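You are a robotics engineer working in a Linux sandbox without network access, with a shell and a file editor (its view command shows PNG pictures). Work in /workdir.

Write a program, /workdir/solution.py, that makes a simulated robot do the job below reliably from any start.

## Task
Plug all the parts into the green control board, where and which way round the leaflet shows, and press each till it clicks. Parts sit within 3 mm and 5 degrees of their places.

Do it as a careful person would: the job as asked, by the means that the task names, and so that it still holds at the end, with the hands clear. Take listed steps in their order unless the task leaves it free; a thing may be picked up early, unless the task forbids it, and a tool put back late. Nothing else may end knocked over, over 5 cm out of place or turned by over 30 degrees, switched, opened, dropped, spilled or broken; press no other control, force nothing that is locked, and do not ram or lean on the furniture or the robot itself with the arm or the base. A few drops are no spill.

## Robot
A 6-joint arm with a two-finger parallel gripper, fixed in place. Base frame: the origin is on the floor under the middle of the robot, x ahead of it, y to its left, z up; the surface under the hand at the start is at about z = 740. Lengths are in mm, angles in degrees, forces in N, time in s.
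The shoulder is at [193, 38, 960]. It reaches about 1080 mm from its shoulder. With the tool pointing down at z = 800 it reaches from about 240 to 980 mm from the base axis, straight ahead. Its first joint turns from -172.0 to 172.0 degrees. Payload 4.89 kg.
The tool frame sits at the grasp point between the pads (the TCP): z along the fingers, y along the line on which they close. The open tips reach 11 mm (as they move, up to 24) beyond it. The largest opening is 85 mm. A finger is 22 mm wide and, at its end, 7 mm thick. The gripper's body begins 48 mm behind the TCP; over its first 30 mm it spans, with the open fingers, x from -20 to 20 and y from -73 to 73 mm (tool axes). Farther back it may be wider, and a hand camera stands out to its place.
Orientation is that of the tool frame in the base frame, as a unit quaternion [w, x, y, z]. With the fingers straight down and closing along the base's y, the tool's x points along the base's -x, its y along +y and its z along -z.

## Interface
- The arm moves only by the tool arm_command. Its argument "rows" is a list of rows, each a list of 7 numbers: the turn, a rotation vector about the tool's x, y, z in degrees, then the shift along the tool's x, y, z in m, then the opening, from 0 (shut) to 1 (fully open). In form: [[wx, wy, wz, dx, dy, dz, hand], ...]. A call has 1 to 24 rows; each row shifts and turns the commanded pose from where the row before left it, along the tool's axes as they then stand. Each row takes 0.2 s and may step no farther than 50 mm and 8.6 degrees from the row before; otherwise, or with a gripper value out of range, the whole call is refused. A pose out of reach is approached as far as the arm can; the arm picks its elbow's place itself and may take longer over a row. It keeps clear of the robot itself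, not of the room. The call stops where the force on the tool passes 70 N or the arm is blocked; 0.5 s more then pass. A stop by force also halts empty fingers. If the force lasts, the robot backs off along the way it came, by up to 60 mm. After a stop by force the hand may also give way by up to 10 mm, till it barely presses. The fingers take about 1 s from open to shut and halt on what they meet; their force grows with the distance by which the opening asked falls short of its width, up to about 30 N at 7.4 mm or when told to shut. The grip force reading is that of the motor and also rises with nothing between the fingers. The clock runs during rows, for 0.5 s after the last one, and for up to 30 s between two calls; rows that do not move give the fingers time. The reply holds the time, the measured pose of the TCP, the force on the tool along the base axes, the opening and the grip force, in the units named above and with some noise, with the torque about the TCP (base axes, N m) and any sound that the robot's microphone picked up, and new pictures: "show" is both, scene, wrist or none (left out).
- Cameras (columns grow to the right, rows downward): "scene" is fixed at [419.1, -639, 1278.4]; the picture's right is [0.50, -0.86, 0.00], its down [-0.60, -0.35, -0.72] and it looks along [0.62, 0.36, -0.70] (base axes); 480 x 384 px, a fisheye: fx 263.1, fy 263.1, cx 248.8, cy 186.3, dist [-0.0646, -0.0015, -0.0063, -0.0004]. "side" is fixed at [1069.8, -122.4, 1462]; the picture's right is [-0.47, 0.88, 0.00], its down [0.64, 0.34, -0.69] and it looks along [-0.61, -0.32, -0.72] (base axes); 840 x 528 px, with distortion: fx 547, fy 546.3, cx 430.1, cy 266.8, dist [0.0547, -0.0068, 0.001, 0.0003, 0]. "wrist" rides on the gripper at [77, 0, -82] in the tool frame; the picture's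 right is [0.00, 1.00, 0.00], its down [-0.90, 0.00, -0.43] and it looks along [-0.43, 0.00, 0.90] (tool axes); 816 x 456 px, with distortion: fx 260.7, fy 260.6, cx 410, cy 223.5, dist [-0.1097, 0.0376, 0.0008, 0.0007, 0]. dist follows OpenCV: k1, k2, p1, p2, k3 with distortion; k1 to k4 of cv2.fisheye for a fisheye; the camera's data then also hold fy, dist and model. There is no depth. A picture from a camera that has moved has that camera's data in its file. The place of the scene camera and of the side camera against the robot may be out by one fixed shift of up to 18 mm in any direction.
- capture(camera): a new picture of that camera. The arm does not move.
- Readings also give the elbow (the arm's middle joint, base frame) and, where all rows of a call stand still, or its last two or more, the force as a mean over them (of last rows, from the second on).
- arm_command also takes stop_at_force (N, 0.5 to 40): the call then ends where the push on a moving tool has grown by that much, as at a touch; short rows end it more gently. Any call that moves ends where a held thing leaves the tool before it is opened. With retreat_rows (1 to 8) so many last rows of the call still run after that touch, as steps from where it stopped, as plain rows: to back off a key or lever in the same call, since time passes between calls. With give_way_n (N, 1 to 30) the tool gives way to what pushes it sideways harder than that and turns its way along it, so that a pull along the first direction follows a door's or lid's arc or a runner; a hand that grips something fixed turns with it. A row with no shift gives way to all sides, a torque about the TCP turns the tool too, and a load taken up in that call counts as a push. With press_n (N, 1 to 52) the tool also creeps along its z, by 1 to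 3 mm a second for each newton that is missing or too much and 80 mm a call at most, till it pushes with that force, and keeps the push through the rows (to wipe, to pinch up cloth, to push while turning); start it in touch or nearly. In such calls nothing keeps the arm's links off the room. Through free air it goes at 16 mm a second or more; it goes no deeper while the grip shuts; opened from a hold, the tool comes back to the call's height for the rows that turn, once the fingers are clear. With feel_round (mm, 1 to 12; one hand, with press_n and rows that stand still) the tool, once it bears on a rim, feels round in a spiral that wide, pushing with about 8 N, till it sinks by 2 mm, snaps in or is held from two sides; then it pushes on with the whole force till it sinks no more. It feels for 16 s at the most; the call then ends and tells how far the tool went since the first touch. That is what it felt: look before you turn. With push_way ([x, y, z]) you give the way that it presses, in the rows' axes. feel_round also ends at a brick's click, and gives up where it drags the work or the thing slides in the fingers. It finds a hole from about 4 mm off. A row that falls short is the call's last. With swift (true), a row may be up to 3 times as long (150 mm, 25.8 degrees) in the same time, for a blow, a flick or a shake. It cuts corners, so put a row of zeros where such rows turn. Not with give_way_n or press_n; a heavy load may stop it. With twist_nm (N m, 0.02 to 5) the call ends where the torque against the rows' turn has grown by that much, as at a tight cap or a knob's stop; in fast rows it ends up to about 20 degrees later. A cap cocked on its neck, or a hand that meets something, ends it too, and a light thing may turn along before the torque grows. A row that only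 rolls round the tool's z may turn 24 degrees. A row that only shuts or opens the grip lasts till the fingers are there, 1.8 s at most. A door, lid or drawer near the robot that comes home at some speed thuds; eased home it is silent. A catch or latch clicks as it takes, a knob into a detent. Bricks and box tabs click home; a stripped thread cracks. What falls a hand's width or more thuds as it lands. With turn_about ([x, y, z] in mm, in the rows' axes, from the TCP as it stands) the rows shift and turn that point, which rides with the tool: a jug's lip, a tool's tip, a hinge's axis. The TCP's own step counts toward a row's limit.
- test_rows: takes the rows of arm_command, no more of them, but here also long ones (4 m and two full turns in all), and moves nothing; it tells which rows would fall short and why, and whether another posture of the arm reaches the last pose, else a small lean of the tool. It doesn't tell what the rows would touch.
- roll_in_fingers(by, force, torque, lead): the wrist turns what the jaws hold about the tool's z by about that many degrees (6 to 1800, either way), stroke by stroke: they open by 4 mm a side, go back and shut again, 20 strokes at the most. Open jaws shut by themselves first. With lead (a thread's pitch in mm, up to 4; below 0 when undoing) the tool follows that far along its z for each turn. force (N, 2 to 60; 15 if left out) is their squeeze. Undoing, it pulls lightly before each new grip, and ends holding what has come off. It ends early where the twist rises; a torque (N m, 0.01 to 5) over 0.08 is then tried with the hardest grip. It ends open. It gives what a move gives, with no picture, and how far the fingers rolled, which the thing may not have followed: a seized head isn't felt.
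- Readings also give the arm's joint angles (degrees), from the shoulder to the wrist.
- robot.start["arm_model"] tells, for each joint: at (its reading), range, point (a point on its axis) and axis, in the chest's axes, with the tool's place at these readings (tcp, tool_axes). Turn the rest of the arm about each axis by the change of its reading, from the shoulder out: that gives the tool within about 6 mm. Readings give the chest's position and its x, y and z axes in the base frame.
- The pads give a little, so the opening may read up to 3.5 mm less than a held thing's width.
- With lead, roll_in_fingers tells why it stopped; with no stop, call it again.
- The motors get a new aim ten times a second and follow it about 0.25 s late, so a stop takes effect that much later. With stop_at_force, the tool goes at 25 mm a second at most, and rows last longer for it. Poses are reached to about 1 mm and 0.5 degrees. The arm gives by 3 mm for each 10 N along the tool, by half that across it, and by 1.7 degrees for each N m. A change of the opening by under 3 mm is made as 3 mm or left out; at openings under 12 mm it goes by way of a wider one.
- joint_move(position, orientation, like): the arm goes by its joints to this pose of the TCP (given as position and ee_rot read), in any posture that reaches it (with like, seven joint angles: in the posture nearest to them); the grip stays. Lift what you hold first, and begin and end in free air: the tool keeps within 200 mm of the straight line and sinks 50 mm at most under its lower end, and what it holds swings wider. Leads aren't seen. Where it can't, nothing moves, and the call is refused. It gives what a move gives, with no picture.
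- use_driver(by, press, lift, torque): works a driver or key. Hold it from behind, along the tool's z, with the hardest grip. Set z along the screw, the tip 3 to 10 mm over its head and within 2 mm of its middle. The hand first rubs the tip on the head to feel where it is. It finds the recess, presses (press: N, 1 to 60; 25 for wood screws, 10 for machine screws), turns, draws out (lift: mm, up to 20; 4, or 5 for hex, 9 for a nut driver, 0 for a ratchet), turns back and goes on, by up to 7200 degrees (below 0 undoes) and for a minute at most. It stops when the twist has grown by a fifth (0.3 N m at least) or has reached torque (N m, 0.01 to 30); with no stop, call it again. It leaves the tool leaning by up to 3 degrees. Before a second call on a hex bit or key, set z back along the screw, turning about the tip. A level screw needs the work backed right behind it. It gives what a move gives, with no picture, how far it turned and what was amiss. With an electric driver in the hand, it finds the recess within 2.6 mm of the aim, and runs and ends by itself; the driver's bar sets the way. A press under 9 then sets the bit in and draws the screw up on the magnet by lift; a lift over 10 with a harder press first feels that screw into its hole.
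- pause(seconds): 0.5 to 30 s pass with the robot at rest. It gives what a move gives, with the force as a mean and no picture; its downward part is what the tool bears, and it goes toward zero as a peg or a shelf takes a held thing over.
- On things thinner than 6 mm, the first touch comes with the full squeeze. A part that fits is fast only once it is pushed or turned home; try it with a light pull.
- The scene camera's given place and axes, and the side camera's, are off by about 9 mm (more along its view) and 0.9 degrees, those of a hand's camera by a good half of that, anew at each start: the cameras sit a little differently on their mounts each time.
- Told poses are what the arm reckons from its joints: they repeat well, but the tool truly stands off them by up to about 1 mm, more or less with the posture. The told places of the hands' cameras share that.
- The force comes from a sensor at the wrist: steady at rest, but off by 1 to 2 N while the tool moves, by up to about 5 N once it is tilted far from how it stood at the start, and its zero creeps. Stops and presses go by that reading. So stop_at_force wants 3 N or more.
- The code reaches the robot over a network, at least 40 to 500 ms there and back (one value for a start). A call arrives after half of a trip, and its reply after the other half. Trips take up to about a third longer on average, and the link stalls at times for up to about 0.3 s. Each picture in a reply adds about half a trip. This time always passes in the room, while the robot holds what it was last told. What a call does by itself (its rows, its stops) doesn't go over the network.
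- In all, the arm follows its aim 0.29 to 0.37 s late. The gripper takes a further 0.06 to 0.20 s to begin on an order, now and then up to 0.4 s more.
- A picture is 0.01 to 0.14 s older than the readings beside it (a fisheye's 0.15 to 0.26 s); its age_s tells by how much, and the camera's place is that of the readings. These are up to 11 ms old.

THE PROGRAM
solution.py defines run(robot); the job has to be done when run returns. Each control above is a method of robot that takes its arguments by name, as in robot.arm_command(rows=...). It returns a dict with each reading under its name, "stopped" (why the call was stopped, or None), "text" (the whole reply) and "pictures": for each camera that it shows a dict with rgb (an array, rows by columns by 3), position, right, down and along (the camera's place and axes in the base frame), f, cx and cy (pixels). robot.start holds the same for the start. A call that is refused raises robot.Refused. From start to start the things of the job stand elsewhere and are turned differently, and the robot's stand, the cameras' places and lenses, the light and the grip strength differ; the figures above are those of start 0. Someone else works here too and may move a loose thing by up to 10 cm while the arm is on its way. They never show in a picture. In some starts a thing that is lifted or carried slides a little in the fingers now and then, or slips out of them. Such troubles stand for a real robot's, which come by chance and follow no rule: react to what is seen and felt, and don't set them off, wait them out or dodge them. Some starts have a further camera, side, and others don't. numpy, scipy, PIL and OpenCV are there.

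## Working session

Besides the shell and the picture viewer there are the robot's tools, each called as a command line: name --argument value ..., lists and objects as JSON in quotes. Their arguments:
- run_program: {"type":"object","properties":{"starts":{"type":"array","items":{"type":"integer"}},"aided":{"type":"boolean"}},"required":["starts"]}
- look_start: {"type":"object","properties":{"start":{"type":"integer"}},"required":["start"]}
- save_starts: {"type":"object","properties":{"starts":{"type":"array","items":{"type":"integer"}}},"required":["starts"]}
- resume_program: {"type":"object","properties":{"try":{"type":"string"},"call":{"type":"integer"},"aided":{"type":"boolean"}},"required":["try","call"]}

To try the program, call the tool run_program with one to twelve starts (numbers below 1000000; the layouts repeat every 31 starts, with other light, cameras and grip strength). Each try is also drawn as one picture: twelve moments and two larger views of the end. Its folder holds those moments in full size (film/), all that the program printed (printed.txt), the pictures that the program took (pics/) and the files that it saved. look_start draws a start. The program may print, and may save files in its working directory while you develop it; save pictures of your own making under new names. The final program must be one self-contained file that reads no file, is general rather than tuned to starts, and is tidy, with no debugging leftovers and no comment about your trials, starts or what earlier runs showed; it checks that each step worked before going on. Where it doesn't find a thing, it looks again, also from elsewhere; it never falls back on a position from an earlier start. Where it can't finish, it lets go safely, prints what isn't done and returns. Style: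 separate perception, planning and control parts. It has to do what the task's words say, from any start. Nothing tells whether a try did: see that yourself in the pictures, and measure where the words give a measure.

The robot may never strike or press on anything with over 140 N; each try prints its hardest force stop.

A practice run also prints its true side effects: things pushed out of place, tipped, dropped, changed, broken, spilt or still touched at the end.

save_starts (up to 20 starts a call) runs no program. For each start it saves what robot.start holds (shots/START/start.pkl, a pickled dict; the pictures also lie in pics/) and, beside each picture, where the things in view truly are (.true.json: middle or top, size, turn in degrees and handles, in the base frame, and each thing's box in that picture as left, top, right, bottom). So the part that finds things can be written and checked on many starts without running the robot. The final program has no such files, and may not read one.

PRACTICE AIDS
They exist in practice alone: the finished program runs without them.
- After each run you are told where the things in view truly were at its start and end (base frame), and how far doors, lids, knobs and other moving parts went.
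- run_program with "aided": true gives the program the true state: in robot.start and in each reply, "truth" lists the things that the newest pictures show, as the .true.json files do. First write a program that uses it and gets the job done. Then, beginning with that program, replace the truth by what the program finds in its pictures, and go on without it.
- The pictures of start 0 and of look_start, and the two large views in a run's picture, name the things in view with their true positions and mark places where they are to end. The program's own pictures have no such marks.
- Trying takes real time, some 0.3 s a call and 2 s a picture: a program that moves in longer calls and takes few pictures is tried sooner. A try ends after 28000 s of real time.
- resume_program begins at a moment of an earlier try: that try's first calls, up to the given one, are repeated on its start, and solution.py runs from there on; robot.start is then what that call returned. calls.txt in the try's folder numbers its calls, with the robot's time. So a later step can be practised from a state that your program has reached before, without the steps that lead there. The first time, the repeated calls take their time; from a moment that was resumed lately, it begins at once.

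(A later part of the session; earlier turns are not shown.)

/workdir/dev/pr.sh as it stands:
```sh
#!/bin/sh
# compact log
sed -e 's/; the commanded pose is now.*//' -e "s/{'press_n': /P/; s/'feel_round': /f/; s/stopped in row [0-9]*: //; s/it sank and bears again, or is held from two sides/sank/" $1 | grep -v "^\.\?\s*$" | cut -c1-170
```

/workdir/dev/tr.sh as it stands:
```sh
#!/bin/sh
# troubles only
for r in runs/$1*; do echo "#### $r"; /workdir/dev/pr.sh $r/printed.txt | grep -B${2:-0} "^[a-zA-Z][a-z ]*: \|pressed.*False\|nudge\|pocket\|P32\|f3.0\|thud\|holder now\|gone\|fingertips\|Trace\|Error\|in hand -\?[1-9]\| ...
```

run_program --starts '[53,54,55,56,57,60,61]'

```text
start 53: the program ran to its end; ended at 1096 s after 532 calls; force stops 0; side effects: none; picture: runs/021_start53/film.png
truly, at the start (base frame, mm): carrier board middle [446.0, 640.0, 759.0], turned -90.0 degrees; processor module middle [242.0, 693.0, 749.0], turned -168.0 degrees; motor driver middle [567.0, 662.0, 751.0], turned -73.0 degrees; motor driver middle [353.0, 484.0, 751.0], turned -17.0 degrees; radio module middle [359.0, 792.0, 749.0], turned 161.0 degrees; relay middle [258.0, 783.0, 748.0], turned 0.0 degrees; relay middle [455.0, 415.0, 748.0], turned 77.0 degrees; terminal block middle [472.0, 846.0, 746.0], turned -114.0 degrees; terminal block middle [481.0, 468.0, 746.0], turned 20.0 degrees; blade fuse middle [492.0, 789.0, 743.0], turned 141.0 degrees; display module middle [234.0, 511.0, 749.0], turned 104.0 degrees; buzzer middle [251.0, 823.0, 749.0], turned 57.0 degrees; distance sensor middle [248.0, 614.0, 747.0], turned -140.0 degrees; speed knob middle [391.0, 427.0, 748.0], turned -86.0 degrees; parts holder middle [306.0, 640.0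, 748.0], turned -90.0 degrees
truly, at the end (base frame, mm): carrier board middle [446.0, 640.0, 759.0], turned -90.0 degrees; processor module middle [446.0, 654.0, 767.0], turned -90.0 degrees; motor driver middle [446.0, 562.0, 768.0], turned -90.0 degrees; motor driver middle [446.0, 600.0, 768.0], turned -90.0 degrees; radio module middle [446.0, 714.0, 771.0], turned -90.0 degrees; relay middle [494.0, 562.0, 769.0], turned 90.0 degrees; relay middle [494.0, 598.0, 769.0], turned 90.0 degrees; terminal block middle [494.0, 676.0, 768.0], turned 90.0 degrees; terminal block middle [494.0, 716.0, 768.0], turned 90.0 degrees; blade fuse middle [494.0, 637.0, 767.0], turned 90.0 degrees; display module middle [402.0, 668.0, 767.0], turned -90.0 degrees; buzzer middle [400.0, 718.0, 766.0], turned -14.0 degrees; distance sensor middle [400.0, 570.0, 772.0], turned -90.0 degrees; speed knob middle [400.0, 618.0, 774.0], turned -29.0 degrees; control board leaflet middle [712.0, 599.0, 873.0], turned -96.0 degrees; parts holder middle [306.0, 640.0, 748.0], turned -90.0 degrees
                                                                                                                                                                                                                                                                                                                                                                                                                                                                                                                                                                                                                                                                                                                                                                                                                                                                                                                                                                                                                                                                                                                                                                                                                                                                                                                                                    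                                                                                                                                                                                                                                                                                                                                                                                                                                                                                                                                                                                                                                                                                                                                                                                                                                                                                                                                                                                                                                                                                                                                                                                                                    
mem MB 482
cpu 168
DONE 13

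start 54: the program ran to its end; ended at 2328 s after 984 calls; force stops 0; side effects: none; picture: runs/021_start54/film.png
truly, at the start (base frame, mm): carrier board middle [752.0, -527.0, 759.0], turned -177.0 degrees; processor module middle [626.0, -336.0, 749.0], turned 27.0 degrees; motor driver middle [506.0, -483.0, 751.0], turned 155.0 degrees; motor driver middle [535.0, -583.0, 751.0], turned 176.0 degrees; radio module middle [957.0, -436.0, 749.0], turned 102.0 degrees; relay middle [564.0, -447.0, 748.0], turned 175.0 degrees; relay middle [550.0, -355.0, 748.0], turned -148.0 degrees; terminal block middle [912.0, -625.0, 746.0], turned 27.0 degrees; terminal block middle [691.0, -648.0, 746.0], turned 70.0 degrees; blade fuse middle [901.0, -381.0, 743.0], turned 116.0 degrees; display module middle [924.0, -507.0, 749.0], turned -46.0 degrees; buzzer middle [915.0, -332.0, 749.0], turned -52.0 degrees; distance sensor middle [763.0, -334.0, 747.0], turned -119.0 degrees; speed knob middle [578.0, -515.0, 748.0], turned 31.0 degrees; parts holder middle [740.0, -406.0, 748.0], turned -180.0 degrees
truly, at the end (base frame, mm): carrier board middle [752.0, -526.0, 759.0], turned -177.0 degrees; processor module middle [766.0, -526.0, 767.0], turned -177.0 degrees; motor driver middle [674.0, -530.0, 768.0], turned -177.0 degrees; motor driver middle [712.0, -528.0, 768.0], turned -177.0 degrees; radio module middle [825.0, -523.0, 771.0], turned -177.0 degrees; relay middle [712.0, -576.0, 769.0], turned 3.0 degrees; relay middle [676.0, -578.0, 769.0], turned -177.0 degrees; terminal block middle [830.0, -570.0, 768.0], turned 3.0 degrees; terminal block middle [790.0, -572.0, 768.0], turned 4.0 degrees; blade fuse middle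 [751.0, -574.0, 767.0], turned 3.0 degrees; display module middle [777.0, -481.0, 767.0], turned -177.0 degrees; buzzer middle [827.0, -476.0, 766.0], turned -36.0 degrees; distance sensor middle [778.0, -430.0, 751.0], turned 150.0 degrees; speed knob middle [578.0, -515.0, 748.0], turned 31.0 degrees; parts holder middle [741.0, -406.0, 748.0], turned -180.0 degrees; control board leaflet middle [737.0, -824.0, 873.0], turned 176.0 degrees
                                                                                                                                                                                                                                                                                                                                                                                                                                                                                                                                                                                                                                                                                                                                                                                                                                                                                                                                                                                                                                                                                                                                                                                                                                                                                                                                                                                                                                                                                                                                                                                                                                                                                                                                                                                                                                                                                                                                                                                                                                 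                                                                                                                                                                                                                                                                                                                                                                                                                                                                                                                                       
mem MB 933
cpu 354
DONE 11

start 55: the program ran to its end; ended at 1024 s after 485 calls; force stops 0; side effects: none; picture: runs/021_start55/film.png
truly, at the start (base frame, mm): carrier board middle [634.0, -530.0, 759.0], turned 176.0 degrees; processor module middle [797.0, -504.0, 749.0], turned -39.0 degrees; motor driver middle [413.0, -361.0, 751.0], turned 55.0 degrees; motor driver middle [482.0, -638.0, 751.0], turned 49.0 degrees; radio module middle [777.0, -348.0, 749.0], turned -84.0 degrees; relay middle [406.0, -451.0, 748.0], turned 19.0 degrees; relay middle [632.0, -658.0, 748.0], turned -121.0 degrees; terminal block middle [450.0, -539.0, 746.0], turned -167.0 degrees; terminal block middle [782.0, -567.0, 746.0], turned -55.0 degrees; blade fuse middle [728.0, -348.0, 743.0], turned 159.0 degrees; display module middle [872.0, -424.0, 749.0], turned -155.0 degrees; buzzer middle [497.0, -360.0, 749.0], turned 57.0 degrees; distance sensor middle [602.0, -347.0, 747.0], turned -76.0 degrees; speed knob middle [484.0, -441.0, 748.0], turned 149.0 degrees; parts holder middle [640.0, -406.0, 748.0], turned -180.0 degrees; yellow lead middle [283.0, -396.0, 748.0]
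truly, at the end (base frame, mm): carrier board middle [634.0, -529.0, 759.0], turned 176.0 degrees; processor module middle [649.0, -530.0, 767.0], turned 176.0 degrees; motor driver middle [594.0, -526.0, 768.0], turned 176.0 degrees; motor driver middle [556.0, -523.0, 768.0], turned 176.0 degrees; radio module middle [708.0, -534.0, 771.0], turned 176.0 degrees; relay middle [588.0, -574.0, 769.0], turned -4.0 degrees; relay middle [552.0, -571.0, 769.0], turned -4.0 degrees; terminal block middle [706.0, -582.0, 768.0], turned -5.0 degrees; terminal block middle [666.0, -579.0, 768.0], turned 176.0 degrees; blade fuse middle [627.0, -577.0, 767.0], turned -4.0 degrees; display module middle [665.0, -487.0, 767.0], turned 176.0 degrees; buzzer middle [715.0, -489.0, 766.0], turned 11.0 degrees; distance sensor middle [567.0, -478.0, 772.0], turned 175.0 degrees; speed knob middle [615.0, -481.0, 774.0], turned 163.0 degrees; parts holder middle [640.0, -406.0, 748.0], turned -180.0 degrees; control board leaflet middle [589.0, -819.0, 873.0], turned -178.0 degrees
                                                                                                                                                                                                                                                                                                                                                                                                                                                                                                                                                                                                                                                                                                                                                                                                                                                                                                                                                                                                                                                                                                                                                                                                                                                                                                                                                                 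                                                                                                                                                                                                                                                                                                                                                                                                                                                                                                                                                                                                                                                                                                                                                                                                                                                                                                                                                                                                                                                                                                                                                                                                       
mem MB 455
cpu 179
DONE 13

start 56: the program ran to its end; ended at 963 s after 504 calls; force stops 0; side effects: none; picture: runs/021_start56/film.png
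truly, at the start (base frame, mm): carrier board middle [583.0, -492.0, 759.0], turned -177.0 degrees; processor module middle [739.0, -508.0, 749.0], turned -16.0 degrees; motor driver middle [757.0, -354.0, 751.0], turned -73.0 degrees; motor driver middle [410.0, -429.0, 751.0], turned 129.0 degrees; radio module middle [736.0, -432.0, 749.0], turned 97.0 degrees; relay middle [432.0, -309.0, 748.0], turned -152.0 degrees; relay middle [386.0, -353.0, 748.0], turned 166.0 degrees; terminal block middle [525.0, -352.0, 751.0], turned 73.0 degrees; terminal block middle [660.0, -608.0, 746.0], turned 73.0 degrees; blade fuse middle [767.0, -302.0, 743.0], turned 161.0 degrees; display module middle [794.0, -423.0, 749.0], turned 8.0 degrees; buzzer middle [733.0, -590.0, 749.0], turned 148.0 degrees; distance sensor middle [480.0, -289.0, 747.0], turned 103.0 degrees; speed knob middle [371.0, -493.0, 748.0], turned 34.0 degrees; parts holder middle [578.0, -354.0, 748.0], turned 177.0 degrees; yellow lead middle [233.0, -346.0, 748.0]
truly, at the end (base frame, mm): carrier board middle [582.0, -492.0, 759.0], turned -177.0 degrees; processor module middle [597.0, -491.0, 767.0], turned -177.0 degrees; motor driver middle [542.0, -494.0, 768.0], turned -176.0 degrees; motor driver middle [504.0, -496.0, 768.0], turned -177.0 degrees; radio module middle [656.0, -488.0, 771.0], turned -177.0 degrees; relay middle [507.0, -544.0, 769.0], turned 3.0 degrees; relay middle [543.0, -542.0, 769.0], turned 3.0 degrees; terminal block middle [620.0, -538.0, 768.0], turned 3.0 degrees; terminal block middle [660.0, -535.0, 768.0], turned 3.0 degrees; blade fuse middle [581.0, -540.0, 767.0], turned 4.0 degrees; display module middle [608.0, -446.0, 767.0], turned -177.0 degrees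; buzzer middle [657.0, -442.0, 766.0], turned 118.0 degrees; distance sensor middle [510.0, -450.0, 772.0], turned -177.0 degrees; speed knob middle [557.0, -447.0, 774.0], turned 104.0 degrees; parts holder middle [578.0, -354.0, 748.0], turned 177.0 degrees; control board leaflet middle [604.0, -741.0, 873.0], turned -179.0 degrees
                                                                                                                                                                                                                                                                                                                                                                                                                                                                                                                                                                                                                                                                                                                                                                                                                                                                                                                                                                                                                                                                                                                                                                                                                                                                                                                                                                                                                                                                                                                                                                                                                                                                                                                                                                                                                                                                                                                                                                                                                                                                                                                                               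                                                                                                                                                                                                                                                                                                                                                                                                                         
mem MB 436
cpu 172
DONE 13

start 57: the program ran to its end; ended at 1111 s after 485 calls; force stops 0; side effects: none; picture: runs/021_start57/film.png
truly, at the start (base frame, mm): carrier board middle [475.0, 589.0, 759.0], turned -89.0 degrees; processor module middle [413.0, 741.0, 749.0], turned 41.0 degrees; motor driver middle [285.0, 517.0, 751.0], turned 2.0 degrees; motor driver middle [335.0, 503.0, 751.0], turned -91.0 degrees; radio module middle [243.0, 806.0, 749.0], turned 120.0 degrees; relay middle [336.0, 399.0, 748.0], turned 63.0 degrees; relay middle [293.0, 457.0, 748.0], turned -157.0 degrees; terminal block middle [348.0, 646.0, 751.0], turned 52.0 degrees; terminal block middle [226.0, 682.0, 746.0], turned -116.0 degrees; blade fuse middle [363.0, 552.0, 743.0], turned 178.0 degrees; display module middle [285.0, 869.0, 749.0], turned -42.0 degrees; buzzer middle [441.0, 862.0, 749.0], turned 60.0 degrees; distance sensor middle [491.0, 420.0, 747.0], turned -28.0 degrees; speed knob middle [529.0, 822.0, 748.0], turned -1.0 degrees; red plug middle [556.0, 180.0, 766.0], turned 90.0 degrees; red plug middle [516.0, 180.0, 766.0], turned 90.0 degrees
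truly, at the end (base frame, mm): carrier board middle [475.0, 588.0, 759.0], turned -89.0 degrees; processor module middle [475.0, 603.0, 767.0], turned -89.0 degrees; motor driver middle [477.0, 510.0, 768.0], turned -89.0 degrees; motor driver middle [476.0, 548.0, 768.0], turned -89.0 degrees; radio module middle [473.0, 662.0, 771.0], turned -89.0 degrees; relay middle [524.0, 548.0, 769.0], turned 90.0 degrees; relay middle [525.0, 512.0, 769.0], turned 91.0 degrees; terminal block middle [522.0, 626.0, 768.0], turned -89.0 degrees; terminal block middle [521.0, 666.0, 768.0], turned 91.0 degrees; blade fuse middle [523.0, 587.0, 767.0], turned 90.0 degrees; display module middle [430.0, 615.0, 767.0], turned -89.0 degrees; buzzer middle [427.0, 665.0, 766.0], turned -47.0 degrees; distance sensor middle [431.0, 517.0, 772.0], turned -89.0 degrees; speed knob middle [430.0, 565.0, 774.0], turned 30.0 degrees; control board leaflet middle [718.0, 603.0, 873.0], turned -85.0 degrees; parts holder middle [325.0, 705.0, 748.0], turned -82.0 degrees
                                                                                                                                                                                                                                                                                                                                                                                                                                                                                                                                                                                                                                                                                                                                                                                                                                                                                                                                                                                                                                                                                                                                                                                                                                                                                                                                                                                   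                                                                                                                                                                                                                                                                                                                                                                                                                                                                                                                                                                                                                                                                                                                                                                                                                                                                                                                                                                                                                                                                                                                                                                                     
mem MB 436
cpu 153
DONE 13

start 60: the program ran to its end; ended at 1033 s after 502 calls; force stops 0; side effects: none; picture: runs/021_start60/film.png
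truly, at the start (base frame, mm): carrier board middle [640.0, -596.0, 759.0], turned -180.0 degrees; processor module middle [801.0, -650.0, 749.0], turned -23.0 degrees; motor driver middle [714.0, -390.0, 751.0], turned 89.0 degrees; motor driver middle [451.0, -488.0, 751.0], turned 57.0 degrees; radio module middle [636.0, -705.0, 749.0], turned -105.0 degrees; relay middle [480.0, -420.0, 748.0], turned 30.0 degrees; relay middle [487.0, -535.0, 748.0], turned -65.0 degrees; terminal block middle [618.0, -400.0, 746.0], turned 140.0 degrees; terminal block middle [789.0, -395.0, 746.0], turned 167.0 degrees; blade fuse middle [332.0, -526.0, 743.0], turned -171.0 degrees; display module middle [803.0, -452.0, 749.0], turned 113.0 degrees; buzzer middle [831.0, -539.0, 749.0], turned 88.0 degrees; distance sensor middle [473.0, -594.0, 747.0], turned 43.0 degrees; speed knob middle [685.0, -713.0, 748.0], turned 115.0 degrees; yellow plug middle [180.0, -466.0, 766.0], turned 0.0 degrees; yellow plug middle [180.0, -426.0, 766.0], turned 0.0 degrees
truly, at the end (base frame, mm): carrier board middle [641.0, -595.0, 759.0], turned -180.0 degrees; processor module middle [655.0, -595.0, 767.0], turned -179.0 degrees; motor driver middle [601.0, -595.0, 768.0], turned -180.0 degrees; motor driver middle [563.0, -595.0, 768.0], turned 180.0 degrees; radio module middle [715.0, -594.0, 771.0], turned -180.0 degrees; relay middle [599.0, -643.0, 769.0], turned 0.0 degrees; relay middle [563.0, -643.0, 769.0], turned 0.0 degrees; terminal block middle [717.0, -642.0, 768.0], turned 0.0 degrees; terminal block middle [677.0, -643.0, 768.0], turned 0.0 degrees; blade fuse middle [638.0, -643.0, 767.0], turned 0.0 degrees; display module middle [668.0, -551.0, 767.0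], turned -180.0 degrees; buzzer middle [718.0, -548.0, 766.0], turned 34.0 degrees; distance sensor middle [570.0, -550.0, 772.0], turned -180.0 degrees; speed knob middle [618.0, -549.0, 774.0], turned 23.0 degrees; parts holder middle [640.0, -457.0, 748.0], turned -179.0 degrees; control board leaflet middle [580.0, -844.0, 873.0], turned -179.0 degrees
                                                                                                                                                                                                                                                                                                                                                                                                                                                                                                                                                                                                                                                                                                                                                                                                                                                                                                                                                                                                                                                                                                                                                                                                                                                                                                                                                                                                                                                                                                                                                                                                                                                                                                                                                                                                                                                                                                                                                                                                                                                                                                                        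                                                                                                                                                                                                                                                                                                                                                                                                                                                
mem MB 478
cpu 188
DONE 13

start 61: the program ran to its end; ended at 1127 s after 512 calls; force stops 0; side effects: none; picture: runs/021_start61/film.png
truly, at the start (base frame, mm): carrier board middle [590.0, -596.0, 759.0], turned -180.0 degrees; processor module middle [762.0, -474.0, 749.0], turned -18.0 degrees; motor driver middle [764.0, -584.0, 751.0], turned -76.0 degrees; motor driver middle [445.0, -391.0, 751.0], turned -15.0 degrees; radio module middle [791.0, -390.0, 749.0], turned -150.0 degrees; relay middle [527.0, -715.0, 748.0], turned -58.0 degrees; relay middle [746.0, -401.0, 748.0], turned 114.0 degrees; terminal block middle [605.0, -435.0, 749.0], turned 65.0 degrees; terminal block middle [442.0, -624.0, 746.0], turned -78.0 degrees; blade fuse middle [649.0, -712.0, 743.0], turned 22.0 degrees; display module middle [775.0, -652.0, 749.0], turned -12.0 degrees; buzzer middle [742.0, -526.0, 749.0], turned 20.0 degrees; distance sensor middle [617.0, -386.0, 747.0], turned -18.0 degrees; speed knob middle [452.0, -711.0, 748.0], turned 100.0 degrees; blue plug middle [130.0, -506.0, 766.0], turned 0.0 degrees; yellow plug middle [130.0, -466.0, 766.0], turned 0.0 degrees
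truly, at the end (base frame, mm): carrier board middle [590.0, -596.0, 759.0], turned -180.0 degrees; processor module middle [605.0, -596.0, 767.0], turned -180.0 degrees; motor driver middle [550.0, -596.0, 768.0], turned -180.0 degrees; motor driver middle [512.0, -596.0, 768.0], turned -179.0 degrees; radio module middle [664.0, -596.0, 771.0], turned 180.0 degrees; relay middle [512.0, -644.0, 769.0], turned 0.0 degrees; relay middle [548.0, -644.0, 769.0], turned 0.0 degrees; terminal block middle [626.0, -644.0, 768.0], turned 1.0 degrees; terminal block middle [666.0, -644.0, 768.0], turned 0.0 degrees; blade fuse middle [587.0, -644.0, 767.0], turned 1.0 degrees; display module middle [618.0, -552.0, 767.0], turned -180.0 degrees; buzzer middle [668.0, -550.0, 766.0], turned -52.0 degrees; distance sensor middle [520.0, -551.0, 772.0], turned -180.0 degrees; speed knob middle [568.0, -550.0, 774.0], turned 178.0 degrees; parts holder middle [546.0, -461.0, 748.0], turned 179.0 degrees; control board leaflet middle [548.0, -874.0, 873.0], turned 176.0 degrees
                                                                                                                                                                                                                                                                                                                                                                                                                                                                                                                                                                                                                                                                                                                                                                                                                                                                                                                                                                                                                                                                                                                                                                                                                                                                                                                                                                  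                                                                                                                                                                                                                                                                                                                                                                                                                                                                                                                                                                                                                                                                                                                                                                                                                                                                                                                                                                                                                                                                                                                                                                                                      
mem MB 465
cpu 153
DONE 13
```

```bash
cd /workdir; dev/tr.sh 021 | grep -v "f3.0.*sank\|^--" | cut -c1-130; dev/pr.sh runs/021_start54/printed.txt | grep -A100 "== distance" | cut -c1-150
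```

```text
#### runs/021_start53
   #224 t497.2 P32.0} heard=snap went=None F=[-8.0, -4.8, 30.9] w=15.7 :: None
   #433 t908.3 P32.0} heard=snap went=None F=[-4.3, -7.8, 32.2] w=40.0 :: None
#### runs/021_start54
   #116 t296.8 P32.0} heard=snap went=None F=[-9.3, 8.7, 32.0] w=16.8 :: None
   #196 t477.1 P32.0} heard=snap went=None F=[-5.1, 5.9, 32.3] w=17.6 :: None
relay: the part has slipped out of the fingers
  v107 plan distance sensor pocket [44.99] [0.73] [1.58] lean 30.00 then 60.03 tips 2.18
distance sensor: the part has slipped out of the fingers
distance sensor: the part has slipped out of the fingers
  v126 plan distance sensor pocket [44.99] [0.73] [1.58] lean 30.00 then 60.03 tips 2.18
distance sensor: the part isn't where it was seen
distance sensor: the part isn't where it was seen
  v140 pressed distance sensor False part in seat frame [-0.22  0.08  0.2  -0.27 -0.67 15.23]
  v141 pressed distance sensor False part in seat frame [ 0.24 -0.04 -0.26  0.09  0.82 15.41]
  v142 pressed distance sensor False part in seat frame [-0.22  0.08  0.19 -0.41 -0.6  15.13]
distance sensor: the part doesn't go into its socket
While freeing the hand: something is in the way where the part was to be set down
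While freeing the hand: something is in the way where the part was to be set down
While freeing the hand: something is in the way where the part was to be set down
While freeing the hand: something is in the way where the part was to be set down
distance sensor: it wasn't found
#### runs/021_start55
relay: the part isn't where it was seen
terminal block: the part has slipped out of the fingers
#### runs/021_start56
  v31 gone radio module [ 736.15 -431.81  749.45]
terminal block: the part isn't where it was seen
#### runs/021_start57
   #83 t230.0 P32.0} heard=snap went=None F=[-7.3, -7.2, 32.6] w=16.7 :: None
   #115 t290.5 P32.0} heard=snap went=None F=[-3.9, -2.8, 30.8] w=16.7 :: None
#### runs/021_start60
  v36 gone relay [ 485.08 -534.39  748.47]
  v66 gone radio module [ 790.39 -458.49  749.77]
  v86 plan distance sensor pocket [44.99] [0.73] [1.58] lean 30.00 then 60.02 tips 2.18
#### runs/021_start61
== distance sensor call 543 t 1209.5 loose 3 cpu 173
  v107 study distance sensor [ev 3978 c 0.80 o 0.76 q 0.61 s 4059] up [ 0.  1. -0.] moved 0.63 False
  v107 plan distance sensor pocket [44.99] [0.73] [1.58] lean 30.00 then 60.03 tips 2.18
  v108 confirm [ 0.    0.    0.   -0.19  0.   -0.22] [ev 2237 c 0.67 o 0.74 q 0.49 s 2205]
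  v108 touch 2.18 None
  v108 grip 44.90 44.99 [2.2, -1.3, 3.4] [ 0.02 -0.19 -0.37 -0.04  0.14 -1.08]
   #560 t1248.7 {} heard=None went=None F=[1.0, -3.8, 0.5] w=22.0 :: the held thing left the tool
distance sensor: the part has slipped out of the fingers
  v110 board [ 0.18  0.11 -0.52  0.  ] 2
  v110 found distance sensor [ 669.67 -429.65  748.44] [ev 2882 c 0.71 o 0.72 q 0.52 s 2843]
  v112 study distance sensor [ev 3070 c 0.69 o 0.78 q 0.54 s 2959] up [ 0.17  0.99 -0.02] moved 2.14 False
  v112 plan distance sensor bench [44.99] [0.8] [1.81] lean 16.69 then 15.00 tips 5.10
  v113 confirm [-0.44  0.13  0.56 -0.2   0.13  0.03] [ev 2737 c 0.76 o 0.74 q 0.56 s 3094]
  v113 touch 4.96 None
  v113 grip 44.90 44.99 [1.4, -1.2, 1.1] [ 0.13 -0.13  0.06  0.03  0.14 -0.27]
  v115 in hand 0.00 [0. 0. 0.] 0.44826332 down [ 0.26 -0.    0.97]
  v115 set down bench 0.21
  v117 study distance sensor [ev 3793 c 0.80 o 0.73 q 0.59 s 3969] up [-0.  1. -0.] moved 0.45 False
  v117 plan distance sensor socket [44.99] [1.25] [1.48] lean 65.00 then 25.00 tips 3.16
  v118 confirm [-0.    0.66 -0.   -0.24  0.   -0.05] [ev 2778 c 0.59 o 0.65 q 0.38 s 1960]
  v118 touch 3.16 None
  v118 grip 44.90 44.99 [2.3, 3.3, 2.6] [-0.03  0.12  0.06  0.12 -0.36  0.13]
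   #605 t1338.9 {} heard=None went=None F=[1.0, 3.2, 2.2] w=22.4 :: the held thing left the tool
distance sensor: the part has slipped out of the fingers
  v120 board [-0.16  0.21  0.25  0.  ] 7
  v124 found distance sensor [ 687.92 -326.48  746.81] [ev 3004 c 0.85 o 0.69 q 0.58 s 1892]
  v126 study distance sensor [ev 3521 c 0.74 o 0.69 q 0.51 s 3317] up [ 0.  1. -0.] moved 0.27 False
  v126 plan distance sensor pocket [44.99] [0.73] [1.58] lean 30.00 then 60.03 tips 2.18
  v127 confirm [-0.   -0.35  0.    0.11  0.   -0.65] [ev 2262 c 0.68 o 0.74 q 0.50 s 2203]
  v127 touch 2.18 None
  v127 grip 44.90 44.99 [1.9, -1.7, 1.3] [-0.32  0.11  0.    0.18 -0.12 -0.16]
  v129 in hand 0.00 [0. 0. 0.] 0.7515733 down [-0.87  0.    0.5 ]
  v129 holder [0.01 0.02 0.01 0.22 0.23 0.02]
  v129 enter [-0.72  0.27  4.14]
   #642 t1416.2 P10.0} heard=None went=None F=[0.8, -3.5, 9.8] w=44.9 :: None
  v131 study distance sensor [ev 246 c 0.72 o 0.58 q 0.42 s 182] up [-0.02 -0.11 -0.99] moved 24.54 False
  v131 plan distance sensor bench [44.99] [1.75] [4.73] lean 61.55 then 35.00 tips 4.26
  v132 confirm [ 0.37 -0.29  0.05  0.    0.03  0.62] [ev -356 c 0.32 o 0.05 q 0.02 s 0]
distance sensor: the part isn't where it was seen
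  v134 study distance sensor [ev 198 c 0.73 o 0.58 q 0.42 s 155] up [-0.05 -0.11 -0.99] moved 5.81 False
  v134 plan distance sensor bench [44.99] [1.72] [4.73] lean 61.26 then 35.00 tips 8.89
  v135 confirm [-0.28  0.06 -0.09  0.02 -0.07 -0.18] [ev -342 c 0.39 o 0.09 q 0.03 s 0]
distance sensor: the part isn't where it was seen
  v137 study distance sensor [ev 227 c 0.73 o 0.71 q 0.51 s 119] up [ 0.92 -0.1   0.38] moved 29.68 False
  v137 plan distance sensor socket [13.85] [0.6] [0.23] lean 38.08 then 30.00 tips 18.50
  v138 confirm [ 3.68 -1.28 -2.13 -0.58  1.54 -0.16] [ev 292 c 0.71 o 0.60 q 0.43 s 244]
  v138 touch 18.00 None
  v138 grip 13.70 13.85 [2.5, -0.7, 2.3] [ 0.14 -0.19 -0.1  -0.21  0.11  0.04]
  v140 in hand 0.00 [0. 0. 0.] 0.47055763 down [ 0.5  -0.    0.86]
  v140 board [ 0.02  0.06 -0.22  0.  ] 5
  v140 pressed distance sensor False part in seat frame [-0.22  0.08  0.2  -0.27 -0.67 15.23]
  v141 in hand 0.00 [0. 0. 0.] 0.47981933 down [0.5  0.01 0.87]
  v141 board [-0.02 -0.1   0.1   0.  ] 5
  v141 pressed distance sensor False part in seat frame [ 0.24 -0.04 -0.26  0.09  0.82 15.41]
  v142 in hand 0.00 [0. 0. 0.] 0.47262526 down [ 0.5  -0.    0.86]
  v142 board [0.03 0.04 0.02 0.  ] 6
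  v142 pressed distance sensor False part in seat frame [-0.22  0.08  0.19 -0.41 -0.6  15.13]
distance sensor: the part doesn't go into its socket
  v143 in hand 0.00 [0. 0. 0.] 0.5893128 down [-0.  0.  1.]
  v143 set down bench 6.34
While freeing the hand: something is in the way where the part was to be set down
  v144 in hand 0.00 [0. 0. 0.] 0.56653035 down [0.01 0.   1.  ]
  v144 set down bench 6.55
While freeing the hand: something is in the way where the part was to be set down
  v145 in hand 0.00 [0. 0. 0.] 0.57420474 down [ 0. -0.  1.]
  v145 set down bench 6.39
While freeing the hand: something is in the way where the part was to be set down
  v146 in hand 0.00 [0. 0. 0.] 0.5715727 down [-0.01 -0.    1.  ]
  v146 set down bench 6.35
While freeing the hand: something is in the way where the part was to be set down
  v147 board [0. 0. 0. 0.] 0
  v148 refind [-0.04  0.35  0.11  0.  ] 8
  v179 board [0. 0. 0. 0.] 0
  v180 refind [ 0.01 -0.12  0.04  0.  ] 10
  v212 study speed knob [ev 1432 c 0.75 o 0.77 q 0.58 s 1447] up [0. 0. 1.] moved 0.68 False
  v214 study buzzer [ev -791 c 0.36 o 0.16 q 0.06 s 0] up [-0.95  0.31  0.  ] moved 2.02 False
  v215 board [0. 0. 0. 0.] 0
  v216 refind [ 0.01 -0.2   0.05  0.  ] 11
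  v247 board [0. 0. 0. 0.] 0
  v248 refind [-0.01  0.19 -0.19  0.  ] 9
   #949 t2241.4 {} heard=None went=None F=[0.9, 2.0, 2.1] w=0.0 :: the held thing left the tool
distance sensor: it wasn't found
GAVE UP
mem MB 933
cpu 354
DONE 11
```

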